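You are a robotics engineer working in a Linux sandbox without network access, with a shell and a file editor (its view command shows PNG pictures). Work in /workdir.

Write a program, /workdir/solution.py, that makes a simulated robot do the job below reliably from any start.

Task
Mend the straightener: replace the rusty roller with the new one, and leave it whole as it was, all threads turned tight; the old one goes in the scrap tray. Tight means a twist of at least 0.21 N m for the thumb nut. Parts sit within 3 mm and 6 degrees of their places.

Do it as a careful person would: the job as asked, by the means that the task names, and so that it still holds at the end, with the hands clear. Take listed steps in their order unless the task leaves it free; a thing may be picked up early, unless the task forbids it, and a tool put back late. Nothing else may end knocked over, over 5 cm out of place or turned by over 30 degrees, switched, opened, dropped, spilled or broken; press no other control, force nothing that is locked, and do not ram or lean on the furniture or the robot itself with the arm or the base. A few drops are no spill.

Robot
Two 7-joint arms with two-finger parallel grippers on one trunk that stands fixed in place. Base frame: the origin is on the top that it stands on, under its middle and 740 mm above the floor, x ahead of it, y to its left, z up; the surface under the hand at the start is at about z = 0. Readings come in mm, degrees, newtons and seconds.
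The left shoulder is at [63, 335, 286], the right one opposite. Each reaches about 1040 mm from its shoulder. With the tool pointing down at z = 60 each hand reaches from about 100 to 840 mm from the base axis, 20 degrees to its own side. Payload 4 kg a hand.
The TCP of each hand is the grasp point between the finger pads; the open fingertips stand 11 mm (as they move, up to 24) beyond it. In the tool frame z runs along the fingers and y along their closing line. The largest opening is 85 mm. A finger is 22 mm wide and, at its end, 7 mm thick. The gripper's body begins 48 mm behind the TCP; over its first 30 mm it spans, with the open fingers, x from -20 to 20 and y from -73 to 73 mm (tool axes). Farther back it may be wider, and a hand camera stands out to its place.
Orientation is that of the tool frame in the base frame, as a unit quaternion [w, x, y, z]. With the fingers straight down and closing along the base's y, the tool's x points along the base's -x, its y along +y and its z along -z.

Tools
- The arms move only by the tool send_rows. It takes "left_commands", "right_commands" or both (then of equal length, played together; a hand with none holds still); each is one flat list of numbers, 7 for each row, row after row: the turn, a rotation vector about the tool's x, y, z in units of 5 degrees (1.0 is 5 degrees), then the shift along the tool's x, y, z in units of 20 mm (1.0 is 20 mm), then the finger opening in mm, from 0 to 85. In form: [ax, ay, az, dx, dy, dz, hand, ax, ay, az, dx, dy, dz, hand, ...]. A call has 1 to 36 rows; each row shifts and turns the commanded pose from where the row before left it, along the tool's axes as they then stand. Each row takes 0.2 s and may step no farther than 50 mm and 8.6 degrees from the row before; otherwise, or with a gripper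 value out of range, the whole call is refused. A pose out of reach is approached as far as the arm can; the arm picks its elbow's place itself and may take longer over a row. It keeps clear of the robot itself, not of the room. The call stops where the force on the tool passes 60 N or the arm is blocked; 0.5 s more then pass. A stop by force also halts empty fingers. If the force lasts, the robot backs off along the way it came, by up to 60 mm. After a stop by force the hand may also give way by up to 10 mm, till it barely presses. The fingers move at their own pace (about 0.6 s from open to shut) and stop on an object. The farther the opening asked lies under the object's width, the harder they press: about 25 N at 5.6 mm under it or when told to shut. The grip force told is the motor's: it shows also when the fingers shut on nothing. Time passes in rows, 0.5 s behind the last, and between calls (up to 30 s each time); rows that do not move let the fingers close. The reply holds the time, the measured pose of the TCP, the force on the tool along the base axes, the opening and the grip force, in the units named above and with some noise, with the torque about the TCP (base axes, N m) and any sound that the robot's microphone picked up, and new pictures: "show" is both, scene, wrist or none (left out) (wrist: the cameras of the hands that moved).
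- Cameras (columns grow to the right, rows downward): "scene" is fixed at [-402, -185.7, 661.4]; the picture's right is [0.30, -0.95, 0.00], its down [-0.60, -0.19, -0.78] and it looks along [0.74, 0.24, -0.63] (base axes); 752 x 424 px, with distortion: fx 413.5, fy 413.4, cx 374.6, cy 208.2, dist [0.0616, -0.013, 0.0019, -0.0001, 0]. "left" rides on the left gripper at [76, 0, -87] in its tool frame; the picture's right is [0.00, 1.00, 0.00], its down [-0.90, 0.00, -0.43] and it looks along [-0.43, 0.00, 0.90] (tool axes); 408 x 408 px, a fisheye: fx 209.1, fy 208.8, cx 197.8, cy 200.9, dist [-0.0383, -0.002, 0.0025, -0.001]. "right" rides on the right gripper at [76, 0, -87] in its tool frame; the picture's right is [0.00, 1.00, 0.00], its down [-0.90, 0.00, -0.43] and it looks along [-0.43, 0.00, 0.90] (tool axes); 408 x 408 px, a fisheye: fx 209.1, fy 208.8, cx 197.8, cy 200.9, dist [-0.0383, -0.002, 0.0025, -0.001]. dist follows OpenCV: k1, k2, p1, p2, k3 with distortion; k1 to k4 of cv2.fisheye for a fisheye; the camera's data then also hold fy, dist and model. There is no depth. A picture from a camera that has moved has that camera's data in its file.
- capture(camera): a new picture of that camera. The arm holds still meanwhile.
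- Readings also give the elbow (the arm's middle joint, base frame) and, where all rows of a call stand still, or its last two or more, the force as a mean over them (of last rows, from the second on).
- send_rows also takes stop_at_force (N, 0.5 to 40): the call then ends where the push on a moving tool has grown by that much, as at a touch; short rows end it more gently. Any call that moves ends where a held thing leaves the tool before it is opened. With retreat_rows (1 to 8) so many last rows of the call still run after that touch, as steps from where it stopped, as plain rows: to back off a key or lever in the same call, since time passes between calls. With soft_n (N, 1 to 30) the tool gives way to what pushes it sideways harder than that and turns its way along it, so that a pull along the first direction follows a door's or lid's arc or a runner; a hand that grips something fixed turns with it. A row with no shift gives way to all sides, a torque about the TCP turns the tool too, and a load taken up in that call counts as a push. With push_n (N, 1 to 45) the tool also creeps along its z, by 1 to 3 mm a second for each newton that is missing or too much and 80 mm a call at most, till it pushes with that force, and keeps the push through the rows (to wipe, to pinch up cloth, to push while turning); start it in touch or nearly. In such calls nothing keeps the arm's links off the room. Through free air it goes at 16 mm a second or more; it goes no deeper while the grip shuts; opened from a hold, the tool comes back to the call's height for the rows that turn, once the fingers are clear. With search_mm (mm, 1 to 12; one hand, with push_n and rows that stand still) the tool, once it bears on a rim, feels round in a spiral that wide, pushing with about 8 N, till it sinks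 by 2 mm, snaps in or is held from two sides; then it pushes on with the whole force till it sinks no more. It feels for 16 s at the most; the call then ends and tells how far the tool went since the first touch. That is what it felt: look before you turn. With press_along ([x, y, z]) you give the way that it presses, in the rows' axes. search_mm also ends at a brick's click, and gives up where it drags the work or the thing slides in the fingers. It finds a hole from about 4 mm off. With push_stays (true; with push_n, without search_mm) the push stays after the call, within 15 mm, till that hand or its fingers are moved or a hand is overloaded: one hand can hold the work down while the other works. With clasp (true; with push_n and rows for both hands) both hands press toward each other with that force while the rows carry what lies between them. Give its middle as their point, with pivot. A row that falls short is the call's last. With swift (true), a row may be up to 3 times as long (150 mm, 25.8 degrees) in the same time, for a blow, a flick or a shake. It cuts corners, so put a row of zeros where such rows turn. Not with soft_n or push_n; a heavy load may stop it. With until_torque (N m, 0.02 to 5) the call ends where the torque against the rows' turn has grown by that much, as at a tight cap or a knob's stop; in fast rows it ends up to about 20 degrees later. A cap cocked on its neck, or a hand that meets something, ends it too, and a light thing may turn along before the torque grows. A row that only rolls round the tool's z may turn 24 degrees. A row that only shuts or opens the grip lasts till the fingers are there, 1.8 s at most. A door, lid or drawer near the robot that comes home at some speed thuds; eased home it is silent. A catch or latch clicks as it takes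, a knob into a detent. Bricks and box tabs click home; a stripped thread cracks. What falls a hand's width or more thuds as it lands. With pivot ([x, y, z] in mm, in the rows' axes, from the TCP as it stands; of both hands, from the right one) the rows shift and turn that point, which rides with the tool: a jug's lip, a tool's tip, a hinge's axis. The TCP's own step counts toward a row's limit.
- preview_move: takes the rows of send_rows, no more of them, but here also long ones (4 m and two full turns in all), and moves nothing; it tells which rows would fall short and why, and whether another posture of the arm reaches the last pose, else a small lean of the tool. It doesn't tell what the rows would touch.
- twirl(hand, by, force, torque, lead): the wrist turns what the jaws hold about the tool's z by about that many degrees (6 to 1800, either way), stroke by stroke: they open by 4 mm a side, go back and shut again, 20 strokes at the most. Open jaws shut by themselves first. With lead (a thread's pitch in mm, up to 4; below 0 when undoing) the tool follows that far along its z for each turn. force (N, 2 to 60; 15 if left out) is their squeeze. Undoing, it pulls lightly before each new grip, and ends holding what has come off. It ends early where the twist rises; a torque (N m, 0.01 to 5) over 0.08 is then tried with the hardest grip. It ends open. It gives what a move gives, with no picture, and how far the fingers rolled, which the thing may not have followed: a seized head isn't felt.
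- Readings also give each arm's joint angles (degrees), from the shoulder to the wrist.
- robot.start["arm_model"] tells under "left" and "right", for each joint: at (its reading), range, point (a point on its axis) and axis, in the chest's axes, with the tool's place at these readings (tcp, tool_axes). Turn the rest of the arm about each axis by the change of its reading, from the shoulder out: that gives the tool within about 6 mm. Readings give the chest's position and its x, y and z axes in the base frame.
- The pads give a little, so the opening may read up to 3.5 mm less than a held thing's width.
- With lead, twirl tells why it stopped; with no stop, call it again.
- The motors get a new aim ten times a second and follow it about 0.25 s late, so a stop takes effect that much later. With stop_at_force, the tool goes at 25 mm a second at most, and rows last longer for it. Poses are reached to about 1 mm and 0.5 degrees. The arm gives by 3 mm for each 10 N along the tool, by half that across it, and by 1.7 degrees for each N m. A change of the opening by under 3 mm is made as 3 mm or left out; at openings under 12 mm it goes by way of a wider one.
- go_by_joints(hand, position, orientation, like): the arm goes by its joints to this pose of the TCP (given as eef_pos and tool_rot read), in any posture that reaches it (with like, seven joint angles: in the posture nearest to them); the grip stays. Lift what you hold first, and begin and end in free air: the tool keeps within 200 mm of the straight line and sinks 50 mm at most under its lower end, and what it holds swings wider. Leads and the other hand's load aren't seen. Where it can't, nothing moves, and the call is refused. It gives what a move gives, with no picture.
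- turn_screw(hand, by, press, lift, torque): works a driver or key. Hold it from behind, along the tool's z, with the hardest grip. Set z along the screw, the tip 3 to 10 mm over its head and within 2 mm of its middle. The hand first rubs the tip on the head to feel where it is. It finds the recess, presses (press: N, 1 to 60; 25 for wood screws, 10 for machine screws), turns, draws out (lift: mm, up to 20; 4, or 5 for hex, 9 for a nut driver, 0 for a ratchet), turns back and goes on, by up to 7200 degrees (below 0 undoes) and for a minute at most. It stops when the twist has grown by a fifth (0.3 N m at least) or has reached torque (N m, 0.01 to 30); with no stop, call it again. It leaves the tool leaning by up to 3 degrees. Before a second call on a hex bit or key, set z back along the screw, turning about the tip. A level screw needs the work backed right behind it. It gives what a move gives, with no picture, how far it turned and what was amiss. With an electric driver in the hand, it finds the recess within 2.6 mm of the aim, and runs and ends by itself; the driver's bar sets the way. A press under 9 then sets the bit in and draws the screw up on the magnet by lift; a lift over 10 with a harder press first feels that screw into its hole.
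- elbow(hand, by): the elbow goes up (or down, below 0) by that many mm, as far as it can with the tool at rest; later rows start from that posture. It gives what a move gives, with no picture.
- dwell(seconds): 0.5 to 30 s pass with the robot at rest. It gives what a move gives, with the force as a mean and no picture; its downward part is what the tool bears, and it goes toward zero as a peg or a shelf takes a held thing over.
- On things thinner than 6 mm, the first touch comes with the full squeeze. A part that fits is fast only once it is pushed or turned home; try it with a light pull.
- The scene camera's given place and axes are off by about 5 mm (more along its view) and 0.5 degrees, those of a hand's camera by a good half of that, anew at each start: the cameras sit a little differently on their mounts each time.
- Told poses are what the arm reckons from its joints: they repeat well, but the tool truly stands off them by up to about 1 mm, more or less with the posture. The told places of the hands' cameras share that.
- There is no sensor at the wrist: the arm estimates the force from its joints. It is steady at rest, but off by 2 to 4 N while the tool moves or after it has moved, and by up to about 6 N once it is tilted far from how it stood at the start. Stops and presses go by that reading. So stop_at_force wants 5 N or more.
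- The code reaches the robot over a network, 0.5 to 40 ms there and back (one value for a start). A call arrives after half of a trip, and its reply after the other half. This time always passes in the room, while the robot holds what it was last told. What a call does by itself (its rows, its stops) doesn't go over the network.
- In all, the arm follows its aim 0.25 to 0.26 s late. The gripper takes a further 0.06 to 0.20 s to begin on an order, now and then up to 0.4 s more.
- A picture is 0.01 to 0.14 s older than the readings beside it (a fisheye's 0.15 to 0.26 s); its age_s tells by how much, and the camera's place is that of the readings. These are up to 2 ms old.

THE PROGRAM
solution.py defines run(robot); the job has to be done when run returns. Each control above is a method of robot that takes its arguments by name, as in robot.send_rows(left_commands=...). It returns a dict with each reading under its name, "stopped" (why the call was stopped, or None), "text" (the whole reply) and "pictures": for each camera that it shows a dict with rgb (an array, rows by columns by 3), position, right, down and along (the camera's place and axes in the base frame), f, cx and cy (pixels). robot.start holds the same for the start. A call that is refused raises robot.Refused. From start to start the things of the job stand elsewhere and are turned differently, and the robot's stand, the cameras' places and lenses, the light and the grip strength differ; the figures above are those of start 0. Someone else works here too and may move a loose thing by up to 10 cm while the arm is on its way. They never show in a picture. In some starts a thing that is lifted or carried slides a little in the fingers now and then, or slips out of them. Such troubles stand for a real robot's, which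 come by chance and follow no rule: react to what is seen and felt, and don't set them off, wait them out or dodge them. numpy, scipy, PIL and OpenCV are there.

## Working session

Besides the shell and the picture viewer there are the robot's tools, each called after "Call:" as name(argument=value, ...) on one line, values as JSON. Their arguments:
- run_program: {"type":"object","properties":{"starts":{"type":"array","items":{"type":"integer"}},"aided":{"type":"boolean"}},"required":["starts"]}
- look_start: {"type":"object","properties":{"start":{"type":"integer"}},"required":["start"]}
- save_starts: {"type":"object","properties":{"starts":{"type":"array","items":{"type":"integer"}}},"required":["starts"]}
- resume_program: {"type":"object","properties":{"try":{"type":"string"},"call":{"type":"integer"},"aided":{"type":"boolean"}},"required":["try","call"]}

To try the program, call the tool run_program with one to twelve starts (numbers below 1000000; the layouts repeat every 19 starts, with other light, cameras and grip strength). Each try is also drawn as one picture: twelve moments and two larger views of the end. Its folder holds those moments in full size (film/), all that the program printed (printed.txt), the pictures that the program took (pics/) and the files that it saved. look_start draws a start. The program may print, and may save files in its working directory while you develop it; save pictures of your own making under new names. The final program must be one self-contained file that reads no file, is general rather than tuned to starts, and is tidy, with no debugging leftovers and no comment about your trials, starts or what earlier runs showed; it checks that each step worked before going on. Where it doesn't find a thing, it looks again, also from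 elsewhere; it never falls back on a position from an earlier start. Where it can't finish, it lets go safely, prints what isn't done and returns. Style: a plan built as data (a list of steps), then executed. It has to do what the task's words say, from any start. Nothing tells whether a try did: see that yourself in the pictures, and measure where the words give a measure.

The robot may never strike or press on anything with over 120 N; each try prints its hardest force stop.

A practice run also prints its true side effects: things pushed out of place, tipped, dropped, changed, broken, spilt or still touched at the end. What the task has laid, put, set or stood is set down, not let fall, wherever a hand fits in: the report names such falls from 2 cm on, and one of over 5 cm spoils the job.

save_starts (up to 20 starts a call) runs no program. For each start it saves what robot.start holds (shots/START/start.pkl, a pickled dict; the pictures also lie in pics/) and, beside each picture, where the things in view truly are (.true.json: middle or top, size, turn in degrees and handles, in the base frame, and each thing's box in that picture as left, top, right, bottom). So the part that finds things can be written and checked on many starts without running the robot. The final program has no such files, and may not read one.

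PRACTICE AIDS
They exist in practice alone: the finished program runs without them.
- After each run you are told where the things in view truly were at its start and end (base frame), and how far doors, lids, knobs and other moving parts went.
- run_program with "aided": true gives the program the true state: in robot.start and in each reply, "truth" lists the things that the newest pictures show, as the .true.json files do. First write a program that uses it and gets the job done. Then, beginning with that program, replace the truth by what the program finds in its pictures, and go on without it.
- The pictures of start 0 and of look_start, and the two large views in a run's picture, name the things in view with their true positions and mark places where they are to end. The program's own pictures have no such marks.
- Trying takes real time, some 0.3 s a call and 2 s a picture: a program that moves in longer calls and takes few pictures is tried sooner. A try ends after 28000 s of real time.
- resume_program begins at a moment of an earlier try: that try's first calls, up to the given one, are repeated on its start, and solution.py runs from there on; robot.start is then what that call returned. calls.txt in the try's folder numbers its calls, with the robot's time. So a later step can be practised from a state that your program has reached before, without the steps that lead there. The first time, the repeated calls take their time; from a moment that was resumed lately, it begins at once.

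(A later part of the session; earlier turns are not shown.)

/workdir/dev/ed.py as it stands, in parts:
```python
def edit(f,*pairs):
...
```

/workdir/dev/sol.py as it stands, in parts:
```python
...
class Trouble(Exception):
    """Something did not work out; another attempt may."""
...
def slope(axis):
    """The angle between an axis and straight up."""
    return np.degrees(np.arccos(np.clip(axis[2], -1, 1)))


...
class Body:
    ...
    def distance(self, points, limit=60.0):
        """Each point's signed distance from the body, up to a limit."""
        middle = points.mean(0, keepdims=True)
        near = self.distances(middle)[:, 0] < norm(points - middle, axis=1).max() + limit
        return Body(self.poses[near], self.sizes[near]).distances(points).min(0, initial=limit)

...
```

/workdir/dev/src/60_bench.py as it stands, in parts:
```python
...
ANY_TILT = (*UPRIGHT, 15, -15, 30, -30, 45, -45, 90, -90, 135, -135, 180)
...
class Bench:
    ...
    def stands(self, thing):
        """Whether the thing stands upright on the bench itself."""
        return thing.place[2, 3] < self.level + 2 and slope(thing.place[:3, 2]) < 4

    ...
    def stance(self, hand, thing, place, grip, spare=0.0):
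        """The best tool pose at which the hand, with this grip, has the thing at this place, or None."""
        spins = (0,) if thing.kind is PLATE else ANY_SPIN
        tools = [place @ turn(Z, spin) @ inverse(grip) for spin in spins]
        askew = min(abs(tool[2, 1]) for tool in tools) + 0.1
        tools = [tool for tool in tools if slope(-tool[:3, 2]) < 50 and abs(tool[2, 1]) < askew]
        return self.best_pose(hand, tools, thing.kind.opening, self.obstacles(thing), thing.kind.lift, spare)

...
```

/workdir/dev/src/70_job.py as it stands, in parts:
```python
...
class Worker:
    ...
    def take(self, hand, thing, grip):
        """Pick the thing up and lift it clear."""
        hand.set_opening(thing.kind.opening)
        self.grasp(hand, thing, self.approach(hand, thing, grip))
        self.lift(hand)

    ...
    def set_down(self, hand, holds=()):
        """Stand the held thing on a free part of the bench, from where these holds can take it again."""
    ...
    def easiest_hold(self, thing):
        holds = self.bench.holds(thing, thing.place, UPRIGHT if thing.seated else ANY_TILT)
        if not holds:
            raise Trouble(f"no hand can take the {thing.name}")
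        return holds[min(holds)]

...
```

```bash
cd /workdir/dev && cat src/60_bench.py
```

```text
# ---------------------------------------------------------------- planning

ANY_SPIN = range(0, 360, 15)
UPRIGHT = (0, -8, 8)
ANY_TILT = (*UPRIGHT, 15, -15, 30, -30, 45, -45, 90, -90, 135, -135, 180)


def holding(place, grip, azimuth):
    """The tool pose at this azimuth that has an upright round part at this place."""
    tool = pose(place[:3, 3]) @ inverse(grip)
    return turned(tool, place, azimuth - bearing(tool[:3, 0]))


class Bench:
    """What is known of the bench and the things on it, and the planning of moves among them."""

    def __init__(self, hands):
        self.hands = hands      # the one that works on the straightener comes first
        self.level = -4.0
        self.outline = None
        self.frame = None       # the pose of the straightener
        self.stacks = PINS      # the pins whose rollers and collars stay on
        self.reserved = Body()  # room that is kept free for the plate
        self.shunned = Body()   # places that turned out not to be free
        kinds = {"first nut": NUT, "second nut": NUT, "first washer": WASHER, "second washer": WASHER,
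                 "plate": PLATE, "collar": COLLAR, "rusty roller": RUSTY_ROLLER, "new roller": NEW_ROLLER,
                 "tray": TRAY, "leaflet": LEAFLET}
        self.things = {name: Thing(name, kind) for name, kind in kinds.items()}

    def other(self, hand):
        return self.hands[hand is self.hands[0]]

    def solids(self, *but):
        """Everything known but the arms and the things named."""
        body = MAST
        if self.frame is not None:
            stacks = [post(20, BASE_TOP, ROLLER_TOP, *pin) + post(13, ROLLER_TOP, PLATE_SEAT - 0.5, *pin)
                      for pin in self.stacks]
            body += sum(stacks, FRAME).at(self.frame)
        return sum((thing.kind.body.at(thing.place) for thing in self.things.values()
                    if not thing.lost and thing not in but), body)

    def twin_lines(self, thing, eye):
        """The lines of sight from an eye to the thing's like, which must not be taken for it."""
        middles = [apply(each.place, each.kind.height / 2 * Z) for each in self.things.values()
                   if each.kind is thing.kind and each is not thing and not each.lost]
        return sum((rod(middle, (middle + eye) / 2, 6) for middle in middles), Body())

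    def obstacles(self, *but):
        """The solids, with a margin round the leaflet, and the columns that the arms stand on."""
        body = sum((hand.arm.column for hand in self.hands), self.solids(*but))
        leaflet = self.things["leaflet"]
        if not leaflet.lost:
            body += Body(LEAFLET.body.poses, LEAFLET.body.sizes + (12, 12, 12, 0)).at(leaflet.place)
        return body

    def stands(self, thing):
        """Whether the thing stands upright on the bench itself."""
        return thing.place[2, 3] < self.level + 2 and slope(thing.place[:3, 2]) < 4

    def resting_places(self, thing):
        """Poses, 40 mm apart, in which a lost thing may lie."""
        cells = grid(*(axis[::5] for axis in MAP_AXES), [self.level])
        cells = cells[depth_inside(self.outline, cells) > -20]
        if not thing.fallen:
            return [pose(cell) for cell in cells]
        spots, solids = list(cells), self.solids(thing)
        for place, size in zip(solids.poses, solids.sizes):
            top = place[2, 3] + size[2] - self.level
            if 2 < top < STUD_TOP and size[0] * size[1] >= 400:
                spots += list(cells[Body(place, size).distance(cells + top * Z) < 28] + top * Z)
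        return [pose(spot) @ attitude for spot in spots for attitude in thing.kind.attitudes]

    def room(self, tool, opening, obstacles):
        """How many mm the gripper has to spare at this pose."""
        _, fingers, rest = gripper(round(opening))
        fingers, rest = apply(tool, fingers), apply(tool, rest)
        if fingers[:, 2].min() < self.level - 1:
            return -1.0
        wrist = apply(tool, np.outer([-70, -125, -215, -309], Z))[:, :2]
        guard = min((norm(wrist - hand.arm.foot[:2], axis=1) - (108, 115, 115, 115)).min() for hand in self.hands)
        return min(obstacles.distance(fingers).min() + 0.5, obstacles.distance(rest).min() - 4, guard,
                   rest[:, 2].min() - self.level - 4, depth_inside(self.outline, rest).min() + 10)

    def arm_fits(self, hand, tool, obstacles):
        joints = hand.arm.solve(tool)
        return joints is not None and obstacles.distance(hand.arm.links(joints)).min() > 55

    def best_pose(self, hand, tools, opening, obstacles, lift=0.0, spare=0.0):
        """Of these tool poses the one with room round it and an easy wrist, or None."""
        options = []
        for tool in tools:
            room = min(self.room(backed_off(tool, back), opening, obstacles) for back in {lift / 6, lift / 2, lift})
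            twist = abs(wrap(bearing(tool[:3, 0]) - bearing(tool[:3, 3] - hand.arm.foot)))
            if room > spare and self.room(tool, opening, obstacles) > 0:
                far_room = obstacles.distance(apply(tool, gripper(round(opening))[2])).min()
                options.append((min(room, 6) + 0.3 * min(far_room, 25) - 0.02 * twist, tool))
        for _, tool in sorted(options, key=lambda option: -option[0]):
            if all(self.arm_fits(hand, backed_off(tool, back), obstacles) for back in {0, lift}):
                return tool
        return None

    def stance(self, hand, thing, place, grip, spare=0.0):
        """The best tool pose at which the hand, with this grip, has the thing at this place, or None."""
        spins = (0,) if thing.kind is PLATE else ANY_SPIN
        tools = [place @ turn(Z, spin) @ inverse(grip) for spin in spins]
        askew = min(abs(tool[2, 1]) for tool in tools) + 0.1
        tools = [tool for tool in tools if slope(-tool[:3, 2]) < 50 and abs(tool[2, 1]) < askew]
        return self.best_pose(hand, tools, thing.kind.opening, self.obstacles(thing), thing.kind.lift, spare)

    def holds(self, thing, place, tilts):
        """The hands and grips that can have the thing at this place, under their (cost, tilt, spin)."""
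        found = {}
        for (rank, hand), tilt in itertools.product(enumerate(self.hands), tilts):
            for spin in (0, 180) if thing.kind is PLATE else (0,):
                grip = thing.kind.grip(tilt) @ turn(Z, spin)
                if abs(tilt) <= thing.kind.lean and self.stance(hand, thing, place, grip, spare=1) is not None:
                    found[abs(tilt) + 35 * rank, tilt, spin] = hand, grip
        return found

    def free_spot(self, thing, holds):
        """A free place near the thing and ahead of the mast, at which each of the hands and grips works."""
        spots = MAP[(depth_inside(self.outline, MAP) > 90) & (MAP[:, 0] > 140)][::3] + self.level * Z
        cost = norm(spots - thing.place[:3, 3], axis=1)
        for hand, _ in holds:
            cost += 3 * np.maximum(np.abs(norm(spots - hand.arm.foot, axis=1) - 490) - 150, 0)
        crowd = self.obstacles(thing) + self.shunned + (Body() if thing.kind is PLATE else self.reserved)
        crowd += box((-230, 230), (0, 500), (0, 100)).at(self.things["leaflet"].place)
        for each in self.things.values():
            if each.kind.width and not (each is thing or each.lost or each.seated):
                crowd += post(36, self.level, self.level + 30, *each.place[:2, 3])
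        order = np.argsort(cost)[:2500]
        spots = spots[order][crowd.distance(spots[order] + 10 * Z) > 45]
        hand, grip = holds[0]
        lying = 90 * int((slope(-grip[:3, 2]) + 30) // 90)
        if lying:   # This grip can't stand it up, but the next one is to turn it by a quarter.
            holds = [(hand, grip), (hand, thing.kind.grip(45 - lying))]
        for spot in spots:
            for yaw in range(0, 360, 45) if lying else (0, 20, -20, 45, -45, 90, -90) if thing.kind is PLATE else [0]:
                place = pose(spot) @ turn(Z, bearing(thing.place[:3, 0]) + yaw) @ thing.kind.resting(lying)
                points = apply(place, thing.kind.skin[::3])
                if crowd.distance(points).min() < 30 or depth_inside(self.outline, points).min() < 70:
                    continue
                if crowd.distance(points + 90 * Z).min() > 20 and all(
                        self.stance(hand, thing, place, grip, spare=5) is not None for hand, grip in holds):
                    return place
        raise Trouble(f"there is no free place for the {thing.name}")

    def stroke(self, hand, nut, grip):
        """The azimuths of the tool between which the hand, with this grip, can turn the nut on its stud."""
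        obstacles = self.obstacles(nut)
        outward = bearing(nut.seat[:3, 3] - hand.arm.foot)
        twists = np.arange(-160, 161, 5)
        tools = [holding(nut.seat, grip, outward + twist) for twist in twists]
        free = [self.room(tool, NUT.opening, obstacles) > 1 for tool in tools]
        spans = [(low, high) for low in range(len(twists)) for high in range(low, min(low + 41, len(twists)))
                 if all(free[low:high + 1])]
        low, high = max(spans, key=lambda span: np.ptp(span) - 0.001 * abs(twists[list(span)].sum()), default=(0, 0))
        if not self.arm_fits(hand, tools[(low + high) // 2], obstacles):
            high = low
        return outward + twists[low], outward + twists[high]

    def best_turner(self, hand, nut):
        """The tilt at which the hand turns the nut best, and the length of its strokes then."""
        sweeps = {tilt: np.ptp(self.stroke(hand, nut, NUT.grip(tilt))) for tilt in UPRIGHT}
        return max(sweeps.items(), key=lambda option: option[1] * (0.6 if option[0] else 1.0))

    def viewpoint(self, hand, point, height, azimuths=ANY_SPIN):
        """A pose from which the hand's camera sees the point, as nearly from above as may be, or None."""
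        obstacles = self.obstacles(hand.held)
        distance = norm((point - hand.arm.foot)[:2])
        outward = unit((point - hand.arm.foot) * (1, 1, 0))
        over = hand.arm.foot + outward * np.clip(distance, 300, 700 - 0.3 * height)
        for rise in (0, 80, 160):
            tools = [pointing_down(over + (self.level + height + rise) * Z, azimuth) for azimuth in azimuths]
            tool = self.best_pose(hand, tools, hand.opening, obstacles, spare=10)
            if tool is not None:
                return tool
        return None

    def parking(self, hand, targets):
        """High poses over the bench, first those farthest from the other arm's way to the targets."""
        lanes = np.vstack([np.linspace(self.other(hand).arm.foot, target, 12)[:, :2] for target in targets])
        options = []
        for azimuth in range(-150, 151, 10):
            tool = pointing_down(apply(turn(Z, azimuth), (400, 0, 500)) + hand.arm.foot, azimuth, 10)
            away = min(norm(lanes - tool[:2, 3], axis=1).min(), 450)
            swing = abs(azimuth - bearing(hand.aim[:3, 3] - hand.arm.foot))
            if depth_inside(self.outline, tool[None, :3, 3])[0] > 90:
                options.append((away - 0.7 * swing, tool))
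        return [tool for _, tool in sorted(options, key=lambda option: -option[0])]

    def route(self, hand, target):
        """A clear way to the target, or None: straight out to one pose, by the joints to another, and straight in."""
        obstacles = self.obstacles(hand.held) + self.other(hand).body

        def room_at(tool):
            lowest = gripper(round(hand.gap))[1]
            room = self.room(tool, hand.gap, obstacles)
            if hand.held:
                lowest = apply(hand.grip, hand.held.kind.skin)
                room = min(room, obstacles.distance(apply(tool, lowest)).min())
            return min(room, apply(tool, lowest)[:, 2].min() - self.level - 22)

        def line_is_clear(start, end):
            least = min(room_at(start) - 1, 3)
            return all(room_at(tool) > least for tool in straight_line(start, end, 12, 5))

        def swing_is_clear(start, end):
            first = hand.joints if np.allclose(start, hand.aim) else hand.arm.solve(start)
            last = hand.arm.solve(end)
            ends = [(each[:3, 3], room_at(each) - 2) for each in (start, end)]
            for joints in np.linspace(first, last, int(np.abs(last - first).max() / 1.5) + 3)[1:-1]:
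                tool = hand.arm.posture(joints)[2]
                least = min(15, *(room + 0.15 * norm(tool[:3, 3] - position) for position, room in ends))
                if room_at(tool) < least or obstacles.distance(hand.arm.links(joints)).min() < 52:
                    return False
            return True

        def gate(tool, height):
            rise = max(height - tool[2, 3], 0) * Z
            options = [pose(rise + aside) @ tool for aside in rosette((45, 8), (90, 12))]
            for option in sorted(options, key=lambda each: 0.03 * apart(each, tool) - min(room_at(each), 18)):
                here = tool is hand.aim and np.allclose(option, tool)
                if here or self.arm_fits(hand, option, obstacles) and line_is_clear(tool, option):
                    return option
            return None

        for height in self.level + np.array([0, 100, 130, 160, 200, 260, 340, 420]):
            start, end = gate(hand.aim, height), gate(target, height)
            if start is not None and end is not None and swing_is_clear(start, end):
                return start, end
        return None
```

```bash
cd /workdir/dev && sed -n 1,420p src/70_job.py
```

```text
# ---------------------------------------------------------------- looking and moving

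QUITE_SURE, SURE, FAIRLY_SURE = 0.65, 0.5, 0.38
SURVEY_HEIGHT, SEARCH_HEIGHT, CLEAR_HEIGHT, CLOSE_HEIGHT = 400.0, 190.0, 135.0, 90.0
ATTEMPTS = 6
MOST_TURNS = 11
SNUG, TIGHT, AMPLY_TIGHT = 0.35, 0.4, 0.55  # N m as read: 0.21 are asked for, and readings stray by 0.1 or so


class Worker:
    """The robot at the bench: it looks, travels, takes things and sets them down."""

    def __init__(self, robot):
        readings = dict(robot.start)
        self.robot = robot
        self.hands = [Hand(robot, side, readings) for side in ("left", "right")]
        self.bench = Bench(self.hands)
        self.things = self.bench.things
        self.bench_colours, self.corrections = {}, {}   # for each camera

    def picture(self, camera):
        picture = Picture(self.robot.capture(camera=camera)["pictures"][camera], self.bench_colours.get(camera),
                          self.corrections.get(camera, np.eye(4)), self.hands[0].body + self.hands[1].body + MAST)
        self.bench_colours[camera] = picture.bench
        return picture

    def look(self, hand):
        hand.rest()
        return self.picture(hand.side)

    def park(self, hand, *targets):
        """Take the hand out of the other one's way to the straightener and to the targets."""
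        if self.bench.frame is not None:
            targets += tuple(apply(self.bench.frame, [(-130, 0, 0), (130, 0, 0)]))
        for tool in self.bench.parking(hand, targets):
            if self.go(hand, tool):
                hand.parked = True
                return
        raise Trouble(f"the {hand.side} arm finds no place to wait")

    def go(self, hand, target):
        """Take a clear way to a pose in free air; return whether there was one."""
        route = self.bench.route(hand, target)
        if route:
            start, end = route
            hand.parked = False
            hand.move(start)
            hand.swing(end, hand.arm.solve(end))
            hand.move(target)
        return bool(route)

    def reach(self, hand, target):
        """Go to a pose in free air, once the other arm is out of the way; return whether there was a way."""
        if target is None:
            return False
        other = self.bench.other(hand)
        if other.parked and self.go(hand, target):
            return True
        self.park(other, target[:3, 3], hand.aim[:3, 3])
        return self.go(hand, target)

    def travel(self, hand, target):
        if not self.reach(hand, target):
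            raise Trouble(f"the {hand.side} arm finds no clear way")

    def nearest_hand(self, point):
        return min(self.hands, key=lambda hand: abs(norm(point - hand.arm.foot) - 480) + 200 * hand.parked)

    def views(self, point, height):
        """Go to one viewpoint after another, first over the point, and yield the pictures taken there."""
        cells = grid(np.arange(-150, 900, 280), np.arange(-700, 701, 280), [0])
        cells = cells[depth_inside(self.bench.outline, cells) > 0]
        for over in [point, *sorted(cells, key=lambda cell: norm(cell - point))]:
            hand = self.nearest_hand(over)
            if self.reach(hand, self.bench.viewpoint(hand, over, height)):
                yield [self.look(hand), self.picture("scene")]

    def look_round(self, hand, stops, height):
        """Pictures from over each stop's point, the camera turned by its twist from the arm's outward line."""
        side = np.copysign(1, wrap(bearing(hand.aim[:3, 0]) - bearing(hand.aim[:3, 3] - hand.arm.foot)))
        pictures = []
        for point, twist in stops:
            azimuths = bearing(point - hand.arm.foot) + side * twist + np.array([-15, 0, 15])
            if self.reach(hand, self.bench.viewpoint(hand, point, height, azimuths)):
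                pictures.append(self.look(hand))
        return pictures

    def sight(self, thing, picture):
        """Note just where the picture shows the thing; return whether it is about where it should be."""
        place, sure = find_near(thing.kind, picture, thing.place, self.bench.solids(thing), 2 if thing.seated else 12)
        thing.lost = sure < thing.kind.least_fit
        if thing.lost:
            thing.seated, thing.fallen = False, not self.bench.stands(thing)
        elif thing.kind is PLATE or not thing.seated:
            thing.place = place
        return not thing.lost

    def search(self, thing, pictures, near=None):
        """The place at which the pictures most likely show the thing, and how sure that is."""
        bench, kind, blockers = self.bench, thing.kind, self.bench.solids(thing)
        if kind not in PATTERNS:
            places = [place for place in bench.resting_places(thing) if near is None or apart(place, near) < 60]
            guesses = [guesses_in(picture, kind, places, blockers + bench.twin_lines(thing, picture.eye), bench.level)
                       for picture in pictures]
            if thing.fallen and thing.seat is not None:
                guesses.insert(0, [thing.seat, shift(z=kind.depth) @ thing.seat])
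            return find_small(kind, pictures, itertools.chain(*guesses), blockers)
        heights = (0, PLATE_SEAT) if thing.fallen and kind is PLATE else (0,)
        place, sure = surest(find_large(kind, pictures, bench.level + height, blockers) for height in heights)
        if kind is PLATE:   # Its holes tell which way round it lies; in doubt it lies as it did.
            place = max(place, place @ turn(Z, 180), key=lambda way: (
                refine(kind, pictures[:1], way, blockers)[1] + 0.04 * way[:3, 0] @ thing.place[:3, 0]))
        return place, sure

    def examine(self, thing, place):
        """Look closely from two sides at what may be the thing; return how it lies and how sure that is."""
        point, height = place[:3, 3], CLOSE_HEIGHT + place[2, 3] - self.bench.level + thing.kind.height
        pictures = self.look_round(self.nearest_hand(point), [(point, 90), (point, -90)], height)
        if not pictures:
            return place, 0.0
        found, sure = self.search(thing, pictures, place)
        if thing.fallen and len(pictures) > 1 and sure > 0:
            blockers = self.bench.solids(thing)
            askew, quality = find_askew(thing.kind, pictures, found, blockers)
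            sunk = np.mean(blockers.distance(apply(askew, thing.kind.skin)) < -0.5) > 0.15
            if quality > max(sure + 0.2, 0.7) and not sunk:
                return askew, quality * colour_match(thing.kind, pictures[0], askew, blockers)
        return found, sure

    def find(self, thing, pictures=()):
        """Search for a thing in the pictures at hand, then from one viewpoint after another."""
        last = self.bench.frame if thing.place is None else thing.place
        views = self.views(last[:3, 3], SURVEY_HEIGHT if thing.kind in PATTERNS else SEARCH_HEIGHT)
        for view in filter(None, itertools.chain([pictures], views)):
            place, sure = self.search(thing, view)
            if thing.kind.width and sure > FAIRLY_SURE and (thing.fallen or sure < QUITE_SURE):
                place, sure = self.examine(thing, place)
            if sure > SURE:
                return thing.found_at(place)
        thing.fallen = True
        raise Trouble(f"the {thing.name} is nowhere to be seen")

    def notice_moves(self, picture):
        """Find anew the loose things that the picture should show and doesn't; return whether there were any."""
        held, gone = [hand.held for hand in self.hands], []
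        for thing in self.things.values():
            if thing.lost or thing.seated or thing in held or thing.kind is LEAFLET:
                continue
            blockers = sum((each.kind.body.at(each.place) for each in gone), self.bench.solids(thing))
            if (picture.scale(thing.place[:3, 3]) > 0.55
                    and Outline(picture, thing.kind, thing.place, blockers).share > 0.7
                    and find_near(thing.kind, picture, thing.place, blockers, 8.0)[1] < 0.8 * thing.kind.least_fit):
                thing.lost = True
                gone.append(thing)
        for thing in gone:
            self.find(thing, [picture])
        return bool(gone)

    def approach(self, hand, thing, grip):
        """Come over the thing with open fingers and see where it is; return the pose to grasp it at."""
        for number in range(4):
            believed = thing.place
            tool = self.bench.stance(hand, thing, believed, grip)
            if tool is None:
                raise Trouble(f"the {thing.name} is out of the hand's reach")
            self.travel(hand, backed_off(tool, thing.kind.lift))
            picture = self.look(hand)
            if not self.sight(thing, picture):
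                self.find(thing, [picture])
            elif apart(believed, thing.place) < 6 and (number or not self.notice_moves(picture)):
                if thing.kind is PLATE:
                    return thing.place @ inverse(grip)
                return pose(thing.place[:3, 3] - believed[:3, 3]) @ tool
        raise Trouble(f"the {thing.name} does not keep still")

    def grasp(self, hand, thing, tool):
        """Go down round the thing and shut the fingers on it."""
        kind = thing.kind
        short = hand.feel(tool, force=8)
        if short is not None:
            if short > 3:
                thing.lost = thing.fallen = not thing.seated
                raise Trouble(f"the fingers met something on their way round the {thing.name}")
            hand.move(backed_off(tool, short + 1.5))
        hand.set_opening(kind.width - kind.squeeze)
        if abs(hand.gap - kind.width + 0.5) > 3.2:
            thing.lost = thing.fallen = not thing.seated
            raise Trouble(f"the fingers missed the {thing.name}")
        hand.held, hand.grip = thing, inverse(hand.tool) @ thing.place
        hand.grip[1, 3] = 0

    def measure_grip(self, hand):
        """See just where between the fingers the thing is, even if it has slid down in them."""
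        thing, picture = hand.held, self.look(hand)
        blockers = self.bench.solids(thing)
        place, sure = find_near(thing.kind, picture, thing.place, blockers, 3.0)
        if sure < FAIRLY_SURE or apart(place, thing.place) > 1.5:
            lower, quality = surest(refine(thing.kind, [picture], shift(z=-slide) @ thing.place, blockers,
                                           (0.1, 0.1, 5, 0, 0, 5)) for slide in range(0, 24, 3))
            if quality > sure - 0.05:
                place, sure = lower, quality
        if sure > FAIRLY_SURE:
            hand.grip, thing.place = inverse(hand.tool) @ place, place
        return picture

    def take(self, hand, thing, grip):
        """Pick the thing up and lift it clear."""
        hand.set_opening(thing.kind.opening)
        self.grasp(hand, thing, self.approach(hand, thing, grip))
        self.lift(hand)

    def lift(self, hand):
        thing = hand.held
        if hand.follow(straight_line(hand.aim, backed_off(hand.aim, thing.kind.lift), 5, 2), stop_at_force=25):
            raise Trouble(f"the {thing.name} sticks")
        thing.seated = False

    def hover(self, hand, place):
        """Carry the held thing over a place; return the pose to put it there, and a picture."""
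        thing = hand.held
        tool = self.bench.stance(hand, thing, place, hand.grip)
        if tool is None:
            raise Trouble(f"the hand can't bring the {thing.name} there")
        self.travel(hand, backed_off(tool, thing.kind.lift))
        picture = self.measure_grip(hand)
        if thing.kind is PLATE:
            return place @ inverse(hand.grip), picture
        return pose((place - tool @ hand.grip)[:3, 3]) @ tool, picture

    def release(self, hand, place):
        """Let go, back off and see that the thing has stayed at about this place."""
        thing, hand.held = hand.held, None
        thing.place = place
        hand.let_go(thing.kind)
        if not self.sight(thing, self.look(hand)):
            thing.fallen = True
            raise Trouble(f"the {thing.name} did not stay where it was put")

    def set_down(self, hand, holds=()):
        """Stand the held thing on a free part of the bench, from where these holds can take it again."""
        thing, heights = hand.held, [0.0]
        for number in range(5):
            place = self.bench.free_spot(thing, [(hand, hand.grip), *holds])
            tool, picture = self.hover(hand, place)
            if not number and self.notice_moves(picture):
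                continue
            short = hand.feel(tool, force=7, beyond=12)
            if short is not None:
                # The same height at two places is the bench's, wherever the thing sits in the fingers.
                if np.abs(short - np.array(heights)).min() < 3.5:
                    return self.release(hand, place)
                heights.append(short)
            self.bench.shunned += thing.kind.body.at(place)
            hand.move(backed_off(tool, thing.kind.lift))
        raise Trouble(f"the {thing.name} finds no footing")

    def easiest_hold(self, thing):
        holds = self.bench.holds(thing, thing.place, UPRIGHT if thing.seated else ANY_TILT)
        if not holds:
            raise Trouble(f"no hand can take the {thing.name}")
        return holds[min(holds)]

    def stand_on_bench(self, thing):
        while not self.bench.stands(thing):
            hand, grip = self.easiest_hold(thing)
            self.take(hand, thing, grip)
            self.set_down(hand)

    def fetch(self, thing, there):
        """Get the thing into a hand with one of these holds, by way of the bench if need be."""
        if slope(thing.place[:3, 2]) > 4:
            self.stand_on_bench(thing)
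        here = self.bench.holds(thing, thing.place, UPRIGHT if thing.seated else ANY_TILT)
        if not here or not there:
            raise Trouble(f"no hand can move the {thing.name}")
        both = here.keys() & there.keys()
        hand, grip = there[min(both or there)]
        if not both:
            helper, first_grip = here[min(here)]
            self.take(helper, thing, first_grip)
            self.set_down(helper, [(hand, grip)])
        self.take(hand, thing, grip)
        return hand

    def free_hands(self):
        """Set down or let go of whatever is held, and draw the fingers back from the work."""
        for hand in self.hands:
            if hand.held and hand.held.seated:
                hand.held = None
            if not hand.held and hand.opening < hand.gap - 2:
                hand.set_opening(min(round(hand.gap) + 12, 85))
            low = self.bench.level + CLEAR_HEIGHT - hand.aim[2, 3]
            hand.move(backed_off(hand.aim, np.clip(low, 0, 60)))
            if hand.held:
                self.set_down(hand)

    def give_up(self):
        """Lower whatever is still held till it touches, and let go."""
        for hand in self.hands:
            if hand.held:
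                kind = hand.held.kind
                hand.feel(shift(z=self.bench.level - hand.held.place[2, 3]) @ hand.aim, force=7, beyond=12)
                hand.held = None
                hand.let_go(kind)

    def recover(self):
        """After a trouble: free the hands, look at the place from above, and find whatever is missing."""
        self.free_hands()
        if self.things["leaflet"].lost:
            return
        pictures = []
        for hand in self.hands:
            if not hand.parked and self.reach(hand, self.bench.viewpoint(hand, hand.aim[:3, 3], SEARCH_HEIGHT)):
                pictures.append(self.look(hand))
                self.notice_moves(pictures[-1])
        for thing in self.things.values():
            if thing.lost and thing.place is not None:
                self.find(thing, pictures)


# ---------------------------------------------------------------- the steps of the job

class Mechanic(Worker):
    """The steps of the job. Each may be begun anew after a Trouble."""

    def overview(self):
        """Raise both hands, and find the straightener and the extent of the bench."""
        bench, plate = self.bench, self.things["plate"]
        for hand in self.hands:
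            hand.move(shift(z=max(SURVEY_HEIGHT - hand.aim[2, 3], 0)) @ hand.aim)
        pictures = [*map(self.look, self.hands), self.picture("scene")]
        bench.outline = bench_outline(pictures, bench.level)
        views = self.views(350 * X, SURVEY_HEIGHT)
        place, sure = find_large(PLATE, pictures, bench.level + PLATE_SEAT)
        while sure < 0.4:
            view = next(views, None)
            if view is None:
                raise Trouble("the straightener is nowhere to be seen")
            pictures += view
            place, sure = find_large(PLATE, pictures, bench.level + PLATE_SEAT)
        plate.place, plate.lost = place, False
        bench.frame = place @ shift(z=-PLATE_SEAT)
        self.pictures = pictures

    def survey(self):
        """From high over the straightener, see which way round it is and where the leaflet stands."""
        bench, plate = self.bench, self.things["plate"]
        middle = plate.place[:3, 3]
        hand = self.nearest_hand(middle)
        overhead = self.look_round(hand, [(middle, 150), (middle, 60)], SURVEY_HEIGHT)
        if not overhead:
            raise Trouble("no camera gets over the straightener")
        self.pictures = [*overhead, self.picture("scene"), *self.pictures]
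        bench.outline = bench_outline(self.pictures, bench.level)

        place, _ = find_large(PLATE, overhead, bench.level + PLATE_SEAT)
        studs = np.column_stack([STUDS, [12, 12]])
        place = min((place, place @ turn(Z, 180)), key=lambda each: sum(
            picture.at(picture.likeness("yellow"), apply(each, studs)).sum() for picture in overhead))
        self.place_straightener(place @ shift(z=-PLATE_SEAT))
        self.find(self.things["leaflet"], self.pictures)
        nuts = self.things["first nut"], self.things["second nut"]
        ease = {each: min(bench.best_turner(each, nut)[1] - abs(norm(nut.seat[:3, 3] - each.arm.foot) - 450) / 10
                          for nut in nuts) + 10 * (each is hand) for each in self.hands}
        self.hands.sort(key=ease.get, reverse=True)

    def place_straightener(self, frame):
        self.bench.frame, self.bench.level = frame, frame[2, 3]
        seats = {"plate": (0, 0, PLATE_SEAT)}
        for which, stud in zip(("first", "second"), STUDS):
            seats[f"{which} washer"], seats[f"{which} nut"] = (*stud, PLATE_TOP), (*stud, WASHER_TOP)
        for name, thing in self.things.items():
            if name in seats:
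                thing.place = thing.seat = frame @ shift(*seats[name])
                thing.seated, thing.lost = True, False
            elif not thing.lost:
                thing.place = shift(z=frame[2, 3] - thing.place[2, 3]) @ thing.place

    def measure(self):
        """Feel the straightener's height, then learn its place and the hand camera's error from all sides."""
        bench, hand, plate = self.bench, self.hands[0], self.things["plate"]
        top = apply(plate.place, PLATE.height * Z)
        stops = zip(apply(plate.place, np.outer([60, -60, 60, -60], X)), (130, 50, -50, -130))
        pictures = self.look_round(hand, stops, 150)
        hand.set_opening(0)
        self.travel(hand, bench.viewpoint(hand, top, 150, bearing(hand.aim[:3, 0]) + np.arange(-30, 31, 15)))
        touch = pose(top + finger_reach(0) * Z, hand.aim[:3, :3])
        higher = hand.feel(touch, force=7, beyond=18, slow=15)
        hand.move(backed_off(hand.aim, 30))
        if higher is None or higher > 20:
            raise Trouble("the plate's handle is not where it was seen")
        place = shift(z=higher) @ plate.place

        def places_for(values):
            return [picture.camera @ inverse(picture.told @ motion(values[:6])) @ nudged(place, values[6:])
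                    for picture in pictures]

        values = fit_outlines(PLATE, pictures, places_for, (3, 3, 3, 0.4, 0.4, 0.4, 5, 5, 0, 0, 0, 3),
                              bench.solids(plate), (14, 10, 7, 5, 3, 2, 2))
        qualities = [Outline(picture, PLATE, seen, bench.solids(plate)).quality()
                     for picture, seen in zip(pictures, places_for(values))]
        if len(qualities) < 2 or min(qualities) < QUITE_SURE:
            raise Trouble("the views of the plate do not agree")
        self.corrections[hand.side] = motion(values[:6])
        self.place_straightener(nudged(place, values[6:]) @ shift(z=-PLATE_SEAT))
        self.pictures = pictures + self.pictures

    def take_stock(self):
        """Find the tray and the new roller, and keep room free for the plate."""
        for name in ("tray", "new roller"):
            self.find(self.things[name], self.pictures)
        plate = self.things["plate"]
        spot = self.bench.free_spot(plate, [self.easiest_hold(plate)])
        self.bench.reserved = box((-153, 153), (-63, 63), (0, 30)).at(spot)

    def sight_nut(self, nut, pictures, freedom):
        """Where on its stud the pictures show the nut."""
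        guesses = [nut.seat @ shift(z=rise) @ turn(Z, spin) for rise in (0, 3, 6, 9) for spin in (0, 15, 30)]
        place, sure = surest(refine(NUT, pictures, guess, self.bench.solids(nut), freedom) for guess in guesses)
        if sure < SURE:
```

```bash
cd /workdir/dev && sed -n '421,$p' src/70_job.py
```

```text
            raise Trouble(f"the {nut.name} is not seen on its stud")
        return place

    def grasp_nut(self, hand, nut, grip, first, sweep):
        """See a nut on its stud from both ends of the stroke, and grasp it; return the tool's pose."""
        hand.set_opening(NUT.opening)
        self.travel(hand, backed_off(holding(nut.seat, grip, first + sweep / 2), NUT.lift))
        pictures = []
        for degrees in (sweep / 2, -sweep):
            hand.follow(turning(hand.aim, nut.seat, degrees))
            pictures.append(self.look(hand))
        nut.place = self.sight_nut(nut, pictures, (2, 2, 3, 0, 0, 20))
        washer = self.things[nut.name.replace("nut", "washer")]
        nut.seat = shift(*nut.place[:2, 3], nut.seat[2, 3])
        washer.place = washer.seat = nut.seat @ shift(z=-WASHER.height)
        start = holding(nut.place, grip, first)
        self.grasp(hand, nut, start)
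        hand.held = None
        return start

    def unscrew(self, name):
        """Turn a nut off its stud, stroke by stroke under a light pull, and stand it on the bench."""
        nut, hand = self.things[name], self.hands[0]
        if not nut.seated:
            return self.stand_on_bench(nut)
        grip = NUT.grip(self.bench.best_turner(hand, nut)[0])
        first, last = self.bench.stroke(hand, nut, grip)
        sweep = last - first
        start = self.grasp_nut(hand, nut, grip, first, sweep)
        for _ in range(int(MOST_TURNS * 360 / sweep)):
            height, pulled = hand.tool[2, 3], backed_off(start, 4.5)
            hand.follow([pulled, *turning(pulled, nut.seat, sweep)])
            if hand.tool[2, 3] - height > 3:
                hand.held = nut
                self.lift(hand)
                return self.set_down(hand)
            start = backed_off(start, THREAD_PITCH * sweep / 360)
            self.grip_anew(hand, nut, start, sweep)
        raise Trouble(f"the {name} does not come off")

    def grip_anew(self, hand, nut, start, degrees):
        """Let go of a nut that has been turned so far from the start, roll back and take it again."""
        end = turned(start, nut.seat, degrees)
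        hand.follow([end, NUT.opening, *turning(end, nut.seat, -degrees), NUT.width - NUT.squeeze])
        if abs(hand.gap - NUT.width) > 4:
            nut.seated, nut.lost, nut.fallen = False, True, True
            raise Trouble(f"the {nut.name} is gone from its stud")

    def take_off(self, name):
        self.stand_on_bench(self.things[name])

    def find_rust(self):
        """See which of the rollers is the rusty one."""
        bench, hand = self.bench, self.hands[0]
        self.travel(hand, bench.viewpoint(hand, bench.frame[:3, 3], 150))
        picture = self.look(hand)

        def rustiness(pin):
            tops = apply(bench.frame @ shift(*pin), rim(circle(17), ROLLER_TOP, 1)[:, 0])
            tops = tops[picture.shows(tops, bench.solids())]
            return np.median(picture.at(picture.chroma, tops) @ (1, -1)) if len(tops) else -1.0

        *sound, rusty = sorted(PINS, key=rustiness)
        if rustiness(rusty) < rustiness(sound[-1]) + 0.15:
            raise Trouble("no roller looks rusty")
        bench.stacks = sound
        for name, height in (("rusty roller", BASE_TOP), ("collar", ROLLER_TOP)):
            thing = self.things[name]
            thing.place = thing.seat = bench.frame @ shift(*rusty, height)
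            thing.seated, thing.lost = True, False
        self.things["new roller"].seat = self.things["rusty roller"].seat

    def scrap(self):
        """Stand the rusty roller in the tray."""
        bench, roller, tray = self.bench, self.things["rusty roller"], self.things["tray"]
        if (np.abs(apply(inverse(tray.place) @ roller.place, 15 * Z)) < (50, 40, 28)).all():
            return None
        spots = [pose(offset + TRAY_FLOOR * Z) for offset in rosette((22, 8))]
        holds = (bench.holds(roller, tray.place @ spot, ANY_TILT) for spot in spots)
        hand = self.fetch(roller, next(filter(None, holds), {}))
        for _ in range(3):
            believed = tray.place
            reached = (spot for spot in spots if bench.stance(hand, roller, believed @ spot, hand.grip) is not None)
            place = believed @ next(reached, spots[0])
            tool, picture = self.hover(hand, place)
            if not self.sight(tray, picture):
                self.find(tray, [picture])
            elif apart(tray.place, believed) < 6:
                short = hand.feel(tool, force=7, beyond=12)
                if short is None or short > 15:
                    raise Trouble("the rusty roller does not reach the tray's floor")
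                return self.release(hand, place)
        raise Trouble("the tray does not keep still")

    def lower_onto_seat(self, hand, tool, depth, slack):
        """Lower the held part over its pin or stud, trying round about if it lands on top."""
        short = depth
        for offset in rosette((1.6, 6), (3.2, 10)):
            trial = pose(offset) @ tool
            hand.move(backed_off(trial, short + 5))
            short = hand.feel(trial, force=9, beyond=6, slow=short + 5)
            if short is None:
                break
            if short < slack:
                return backed_off(trial, short)
            hand.move(backed_off(hand.aim, 5))
        raise Trouble(f"the {hand.held.name} does not go onto its seat")

    def fit(self, name):
        """Put a part on its seat."""
        thing = self.things[name]
        if thing.seated:
            return
        holds = self.bench.holds(thing, thing.seat, UPRIGHT)
        hand = self.fetch(thing, {key: hold for key, hold in holds.items() if hold[0] is self.hands[0]} or holds)
        tool, _ = self.hover(hand, thing.seat)
        self.lower_onto_seat(hand, tool, thing.kind.depth, slack=5)
        thing.seated = True
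        self.release(hand, thing.seat)

    def screw_on(self, name):
        """Start a nut on its stud, run it down and tighten it."""
        nut, hand = self.things[name], self.hands[0]
        tilt, _ = self.bench.best_turner(hand, nut)
        grip = NUT.grip(tilt)
        last, first = self.bench.stroke(hand, nut, grip)
        sweep = last - first
        if nut.seated:
            start = self.grasp_nut(hand, nut, grip, first, sweep)
        else:
            entry = nut.seat @ shift(z=THREAD_LENGTH)
            self.fetch(nut, {(abs(tilt), tilt, 0): (hand, grip)})
            start = holding(entry, grip, first)
            self.catch_thread(hand, entry, first, sweep)
        snug, unloaded = False, [hand.twist]
        for _ in range(int(MOST_TURNS * 360 / -sweep) + 4):
            done = sweep / 2 + wrap(bearing(hand.aim[:3, 0]) - first - sweep / 2)
            start = backed_off(start, THREAD_PITCH * done / 360)
            self.grip_anew(hand, nut, start, done)
            unloaded.append(hand.twist)
            if snug and self.tighten(hand, nut, np.median(unloaded), sweep):
                break
            pressed = backed_off(start, THREAD_PITCH * sweep / 720)
            snug = not snug and hand.follow([pressed, *turning(pressed, nut.seat, sweep)], until_torque=SNUG)
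        else:
            raise Trouble(f"the {name} does not get tight")
        hand.let_go(NUT)
        nut.place = self.sight_nut(nut, [self.look(hand)], (0, 0, 5, 0, 0, 20))
        if nut.place[2, 3] - nut.seat[2, 3] > 2.5:
            self.unscrew(name)
            raise Trouble(f"the {name} jammed before it was home")

    def catch_thread(self, hand, entry, first, sweep):
        """Set the held nut on its stud, turn it one stroke under a light push, and try it with a light pull."""
        nut = hand.held
        self.travel(hand, backed_off(holding(entry, hand.grip, first + sweep / 2), 20))
        hand.follow(turning(hand.aim, entry, -sweep / 2))
        self.measure_grip(hand)
        start = self.lower_onto_seat(hand, holding(entry, hand.grip, first), 3, slack=4)
        height, pressed = hand.tool[2, 3], backed_off(start, -2.5)
        hand.follow([pressed, *turning(pressed, entry, sweep)], until_torque=2 * SNUG)
        hand.move(shift(z=height + 3.5 - hand.aim[2, 3]) @ hand.aim)
        if hand.tool[2, 3] - height > 2:
            raise Trouble(f"the {nut.name} has not caught the thread")
        hand.held, nut.seated = None, True
        hand.follow([backed_off(hand.aim, -4), NUT.opening])

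    def tighten(self, hand, nut, unloaded, sweep):
        """Turn on by small steps, reading the twist at rest; return whether the nut is tight."""
        twists = [0.0, 0.0]
        for _ in range(min(int(-sweep / 3), 16)):
            hand.move(turned(hand.aim, nut.seat, -3))
            twists = sorted([*twists, hand.twist - unloaded])[-3:]
            if np.mean(twists) > AMPLY_TIGHT:
                break
        return np.mean(twists) > TIGHT

    def clear_hands(self):
        for hand in self.hands:
            if not hand.parked:
                self.park(hand)


# ---------------------------------------------------------------- the plan

PLAN = [
    ("find the straightener", Mechanic.overview),
    ("survey the bench", Mechanic.survey),
    ("measure the straightener", Mechanic.measure),
    ("find the tray and the new roller", Mechanic.take_stock),
    ("unscrew the first nut", Mechanic.unscrew, "first nut"),
    ("take off the first washer", Mechanic.take_off, "first washer"),
    ("unscrew the second nut", Mechanic.unscrew, "second nut"),
    ("take off the second washer", Mechanic.take_off, "second washer"),
    ("take off the plate", Mechanic.take_off, "plate"),
    ("find the rusty roller", Mechanic.find_rust),
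    ("take off its collar", Mechanic.take_off, "collar"),
    ("put the rusty roller in the scrap tray", Mechanic.scrap),
    ("fit the new roller", Mechanic.fit, "new roller"),
    ("put the collar back", Mechanic.fit, "collar"),
    ("put the plate back", Mechanic.fit, "plate"),
    ("put the first washer back", Mechanic.fit, "first washer"),
    ("put the second washer back", Mechanic.fit, "second washer"),
    ("screw the first nut tight", Mechanic.screw_on, "first nut"),
    ("screw the second nut tight", Mechanic.screw_on, "second nut"),
    ("take the hands clear", Mechanic.clear_hands),
]


def attempt(mechanic, title, action, *arguments):
    """Do one step, beginning anew after each trouble; return whether it got done."""
    for number in range(ATTEMPTS):
        try:
            if number:
                mechanic.recover()
            action(mechanic, *arguments)
            return True
        except (Trouble, mechanic.robot.Refused) as trouble:
            print(f"While trying to {title}: {trouble}")
    return False


def run(robot):
    mechanic = Mechanic(robot)
    for number, step in enumerate(PLAN):
        if not attempt(mechanic, *step):
            attempt(mechanic, "free the hands", Mechanic.free_hands)
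            attempt(mechanic, "let go", Mechanic.give_up)
            print("Not done:", "; ".join(title for title, *_ in PLAN[number:]))
            return
    print("The straightener is mended.")
```

```bash
cd /workdir/dev && cat ed.py && cat debug.py && cat ev.sh && cat > e.py <<'E'
from ed import edit
edit('src/60_bench.py',
("""        hand, grip = holds[0]
        lying = 90 * int((slope(-grip[:3, 2]) + 30) // 90)
        if lying:   # This grip can't stand it up, but the next one is to turn it by a quarter.
            holds = [(hand, grip), (hand, thing.kind.grip(45 - lying))]
""",
"""        # A grip that leans too far to stand the thing up lays it where a straighter one can take it.
        lean = slope(-holds[0][1][:3, 2])
        lying = 90 * int((lean + 30) // 90)
        straighter = [tilt for tilt in ANY_TILT if abs(tilt) < lean - 20]
"""),
("""                if crowd.distance(points + 90 * Z).min() > 20 and all(
                        self.stance(hand, thing, place, grip, spare=5) is not None for hand, grip in holds):
                    return place
""",
"""                if (crowd.distance(points + 90 * Z).min() > 20
                        and all(self.stance(hand, thing, place, grip, spare=5) is not None for hand, grip in holds)
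                        and (not lying or self.holds(thing, place, straighter))):
                    return place
"""))
edit('src/70_job.py',
("""        while not self.bench.stands(thing):
            hand, grip = self.easiest_hold(thing)
            self.take(hand, thing, grip)
            self.set_down(hand)
""",
"""        for _ in range(6):
            if self.bench.stands(thing):
                return
            hand, grip = self.easiest_hold(thing)
            self.take(hand, thing, grip)
            self.set_down(hand)
        raise Trouble(f"the {thing.name} can't be stood up")
"""))
E
python3 e.py
```

```text
def edit(f,*pairs):
    f='/workdir/dev/src/'+f if not f.startswith('/') else f
    s=open(f).read()
    for p in pairs:
        if len(p)==2:
            assert s.count(p[0])==1,(s.count(p[0]),p[0]); s=s.replace(*p)
        else:
            a=s.index(p[0]); b=s.index(p[1],a) if p[1] else len(s); s=s[:a]+p[2]+s[b:]
    open(f,'w').write(s)
# ---- dev only
import pickle as _pk, time as _time, traceback as _tb, sys as _sys
np.set_printoptions(suppress=True,linewidth=220,precision=2)
_T0=_time.process_time()
class _Spy:
    def __init__(s,r): s._r=r; s.start=r.start; s.Refused=r.Refused; s.n=0; s.truth=r.start.get('truth'); s.last=dict(r.start)
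    def __getattr__(s,n):
        f=getattr(s._r,n)
        def g(**k):
            try: r=f(**k)
            except s.Refused as e:
                print('   REFUSED',n,e,np.round(k.get('position',0)),np.round(k.get('like',0))); raise
            s.n+=1
            if 'truth' in r and r.get('pictures'): s.truth=r['truth']
            s.last.update(r)
            if n in('capture','dwell','preview_move'): return r
            h=k.get('hand') or ('left' if 'left_commands' in k else 'right')
            ex={a:b for a,b in r.items() if not a.startswith(('left_','right_','chest')) and a not in('text','pictures','truth','t') and b is not None and 'allow a turn' not in a and not a.startswith('stopped in')}
            fr=_sys._getframe(1); names=[]
            while fr and len(names)<3:
                if fr.f_code.co_name not in('follow','g','w','swing'): names.append(fr.f_code.co_name)
                fr=fr.f_back
            print(f'  #{s.n}',r.get('t'),h[0],n[:2],'<'.join(names[:2]),*[r.get(h+'_'+a) for a in('eef_pos','force')],r[h+'_ft_torque'][2],r[h+'_finger_gap'],np.round(r[h+'_joint angles']).astype(int).tolist(),str(ex).replace("the force on the tool changed by as much as was asked; the commanded pose now lies on the row's line, as far along as the tool got",'touch').replace('the torque grew by the amount asked; the commanded pose is now the measured one','torque')[:330] if ex else '')
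            return r
        return g
_shots=[0]
def _wrap(cls,name,after):
    f=getattr(cls,name)
    def w(self,*a,**k):
        r=f(self,*a,**k); after(self,r,*a,**k); return r
    setattr(cls,name,w)
def _pic(self,p,camera):
    fr=_sys._getframe(2); names=[]
    while fr and len(names)<4:
        if fr.f_code.co_name not in('w','look'): names.append(fr.f_code.co_name)
        fr=fr.f_back
    p.n=_shots[0]; _shots[0]+=1
    d=dict(data=dict(p.lens),camera=camera,tag='<'.join(names),bench=p.bench,corr=inverse(p.told)@p.camera,robot=(p.robot.poses,p.robot.sizes),truth=self.robot.truth,frame=self.bench.frame,outline=self.bench.outline,stacks=self.bench.stacks,
           things={n:(t.place,t.lost,t.seated,t.seat) for n,t in self.things.items()},hands={h.side:(h.tool,h.gap,h.held and h.held.name,h.grip) for h in self.hands},call=self.robot.n,readings={k:v for k,v in self.hands[0].readings.items() if k.startswith(('left_','right_'))},reserved=(self.bench.reserved.poses,self.bench.reserved.sizes))
    _pk.dump(d,open(f'shot{p.n:03d}.pkl','wb')); print(f'  shot {p.n}',camera,d['tag'])
_wrap(Worker,'picture',_pic)
_NAMES={'nut':'thumb nut','washer':'black washer','plate':'bridge plate','tray':'scrap tray','new roller':'roller','rusty roller':'rusty roller','leaflet':'leaflet','collar':'collar'}
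def _true(self,thing):
    n=[v for k,v in _NAMES.items() if k in thing.name][0]
    T=[t for t in self.robot.truth or [] if t['name']==n or n=='collar' and n in t['name']]
    if not T or thing.place is None: return ''
    t=min(T,key=lambda t:norm(np.array(t['centre'][:2])-thing.place[:2,3]))
    return f"err {apply(thing.place,thing.kind.height/2*Z)-t['centre']} tilt {slope(thing.place[:3,2]):.0f}/{t.get('tilt')}"
_fn=find_near
def find_near(kind,picture,place,blockers,reach=12.0):
    r=_fn(kind,picture,place,blockers,reach)
    if _sys._getframe(1).f_code.co_name not in('judge','<listcomp>') and (_sys._getframe(1).f_code.co_name!='notice_moves' or r[1]<.5): print('    near',kind.colour,'moved',r[0][:3,3]-place[:3,3],'sure %.2f'%r[1])
    return r
_fl=find_large
def find_large(kind,*a,**k):
    r=_fl(kind,*a,**k); print('    large',kind.colour,r[0][:3,3],round(bearing(r[0][:3,0]),1),'sure %.2f'%r[1]); return r
_wrap(Worker,'sight',lambda s,r,thing,*a,**k:print('    sight',thing.name,r,thing.place[:3,3],_true(s,thing)))
_wrap(Worker,'find',lambda s,r,thing,*a,**k:print('    found',thing.name,thing.place[:3,3],_true(s,thing)))
_fa=find_askew
def find_askew(*a):
    r=_fa(*a); print('    askew',r[0][:3,3],round(slope(r[0][:3,2])),'%.2f'%r[1]); return r
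_se=Worker.search
def _search(s,thing,pictures,near=None):
    t0=_time.process_time(); r=_se(s,thing,pictures,near)
    print('    search',thing.name,thing.fallen,[p.n for p in pictures],r[0] is not None and (r[0][:3,3]-s.bench.level*Z,round(slope(r[0][:3,2]))),'sure %.2f'%r[1],'cpu %.1f'%(_time.process_time()-t0)); return r
Worker.search=_search
_wrap(Hand,'feel',lambda s,r,*a,**k:r is not None and print('    short %.2f'%r))
_at=attempt
def attempt(m,title,action,*a):
    print('STEP',title); r=_at(m,title,action,*a); s=m
    if title.startswith('measure') and r: print('    frame',s.bench.frame[:3,3],round(bearing(s.bench.frame[:3,0]),1),_true(s,s.things['plate']),[(h.side[0],*map(int,s.bench.best_turner(h,s.things[n]))) for h in s.hands[:1] for n in('first nut','second nut')])
    return r
def _mg(s,r,hand,*a,**k):
    t=hand.held; t.place=hand.tool@hand.grip; print('    grip',t.name,hand.grip[:3,3],_true(s,t))
_wrap(Worker,'measure_grip',_mg)
_wrap(Mechanic,'sight_nut',lambda s,r,nut,*a:print('    nut',r[:3,3]-nut.seat[:3,3]))
_run=run
def run(robot):
    _pk.dump({k:v for k,v in robot.start.items() if k!='pictures'},open('start0.pkl','wb'))
    import io,contextlib
    with open('log.txt','w',buffering=1) as f, contextlib.redirect_stdout(f):
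        try: _run(_Spy(robot))
        except Exception: print(_tb.format_exc())
    L=open('log.txt').read()
    for l in L.split('\n'):
        if l.startswith(('While','Not done','The stra','DROP')): print(l[:130])
    if 'Traceback' in L: print(L[-500:])
    print('cpu',round(_time.process_time()-_T0,1))
#!/bin/sh
# events
for r in "$@"; do echo "== $r"; awk '/STEP unscrew the first/,0' /workdir/runs/$r/log.txt | grep "DROP\|search \|found \|While\|askew\|Error" | grep -v "slipped" | sed 's/array//; s/  */ /g; s/ ,/,/g; s/While trying to//' | cut -c1-130 | uniq | head -${N:-60}; doneTraceback (most recent call last):
  File "/workdir/dev/e.py", line 2, in <module>
    edit('src/60_bench.py',
    ~~~~^^^^^^^^^^^^^^^^^^^
    ("""        hand, grip = holds[0]
    ^^^^^^^^^^^^^^^^^^^^^^^^^^^^^^^^^
    ...<16 lines>...
                        return place
                        ^^^^^^^^^^^^
    """))
    ^^^^^
  File "/workdir/dev/ed.py", line 3, in edit
    s=open(f).read()
      ~~~~^^^
FileNotFoundError: [Errno 2] No such file or directory: '/workdir/dev/src/src/60_bench.py'
```

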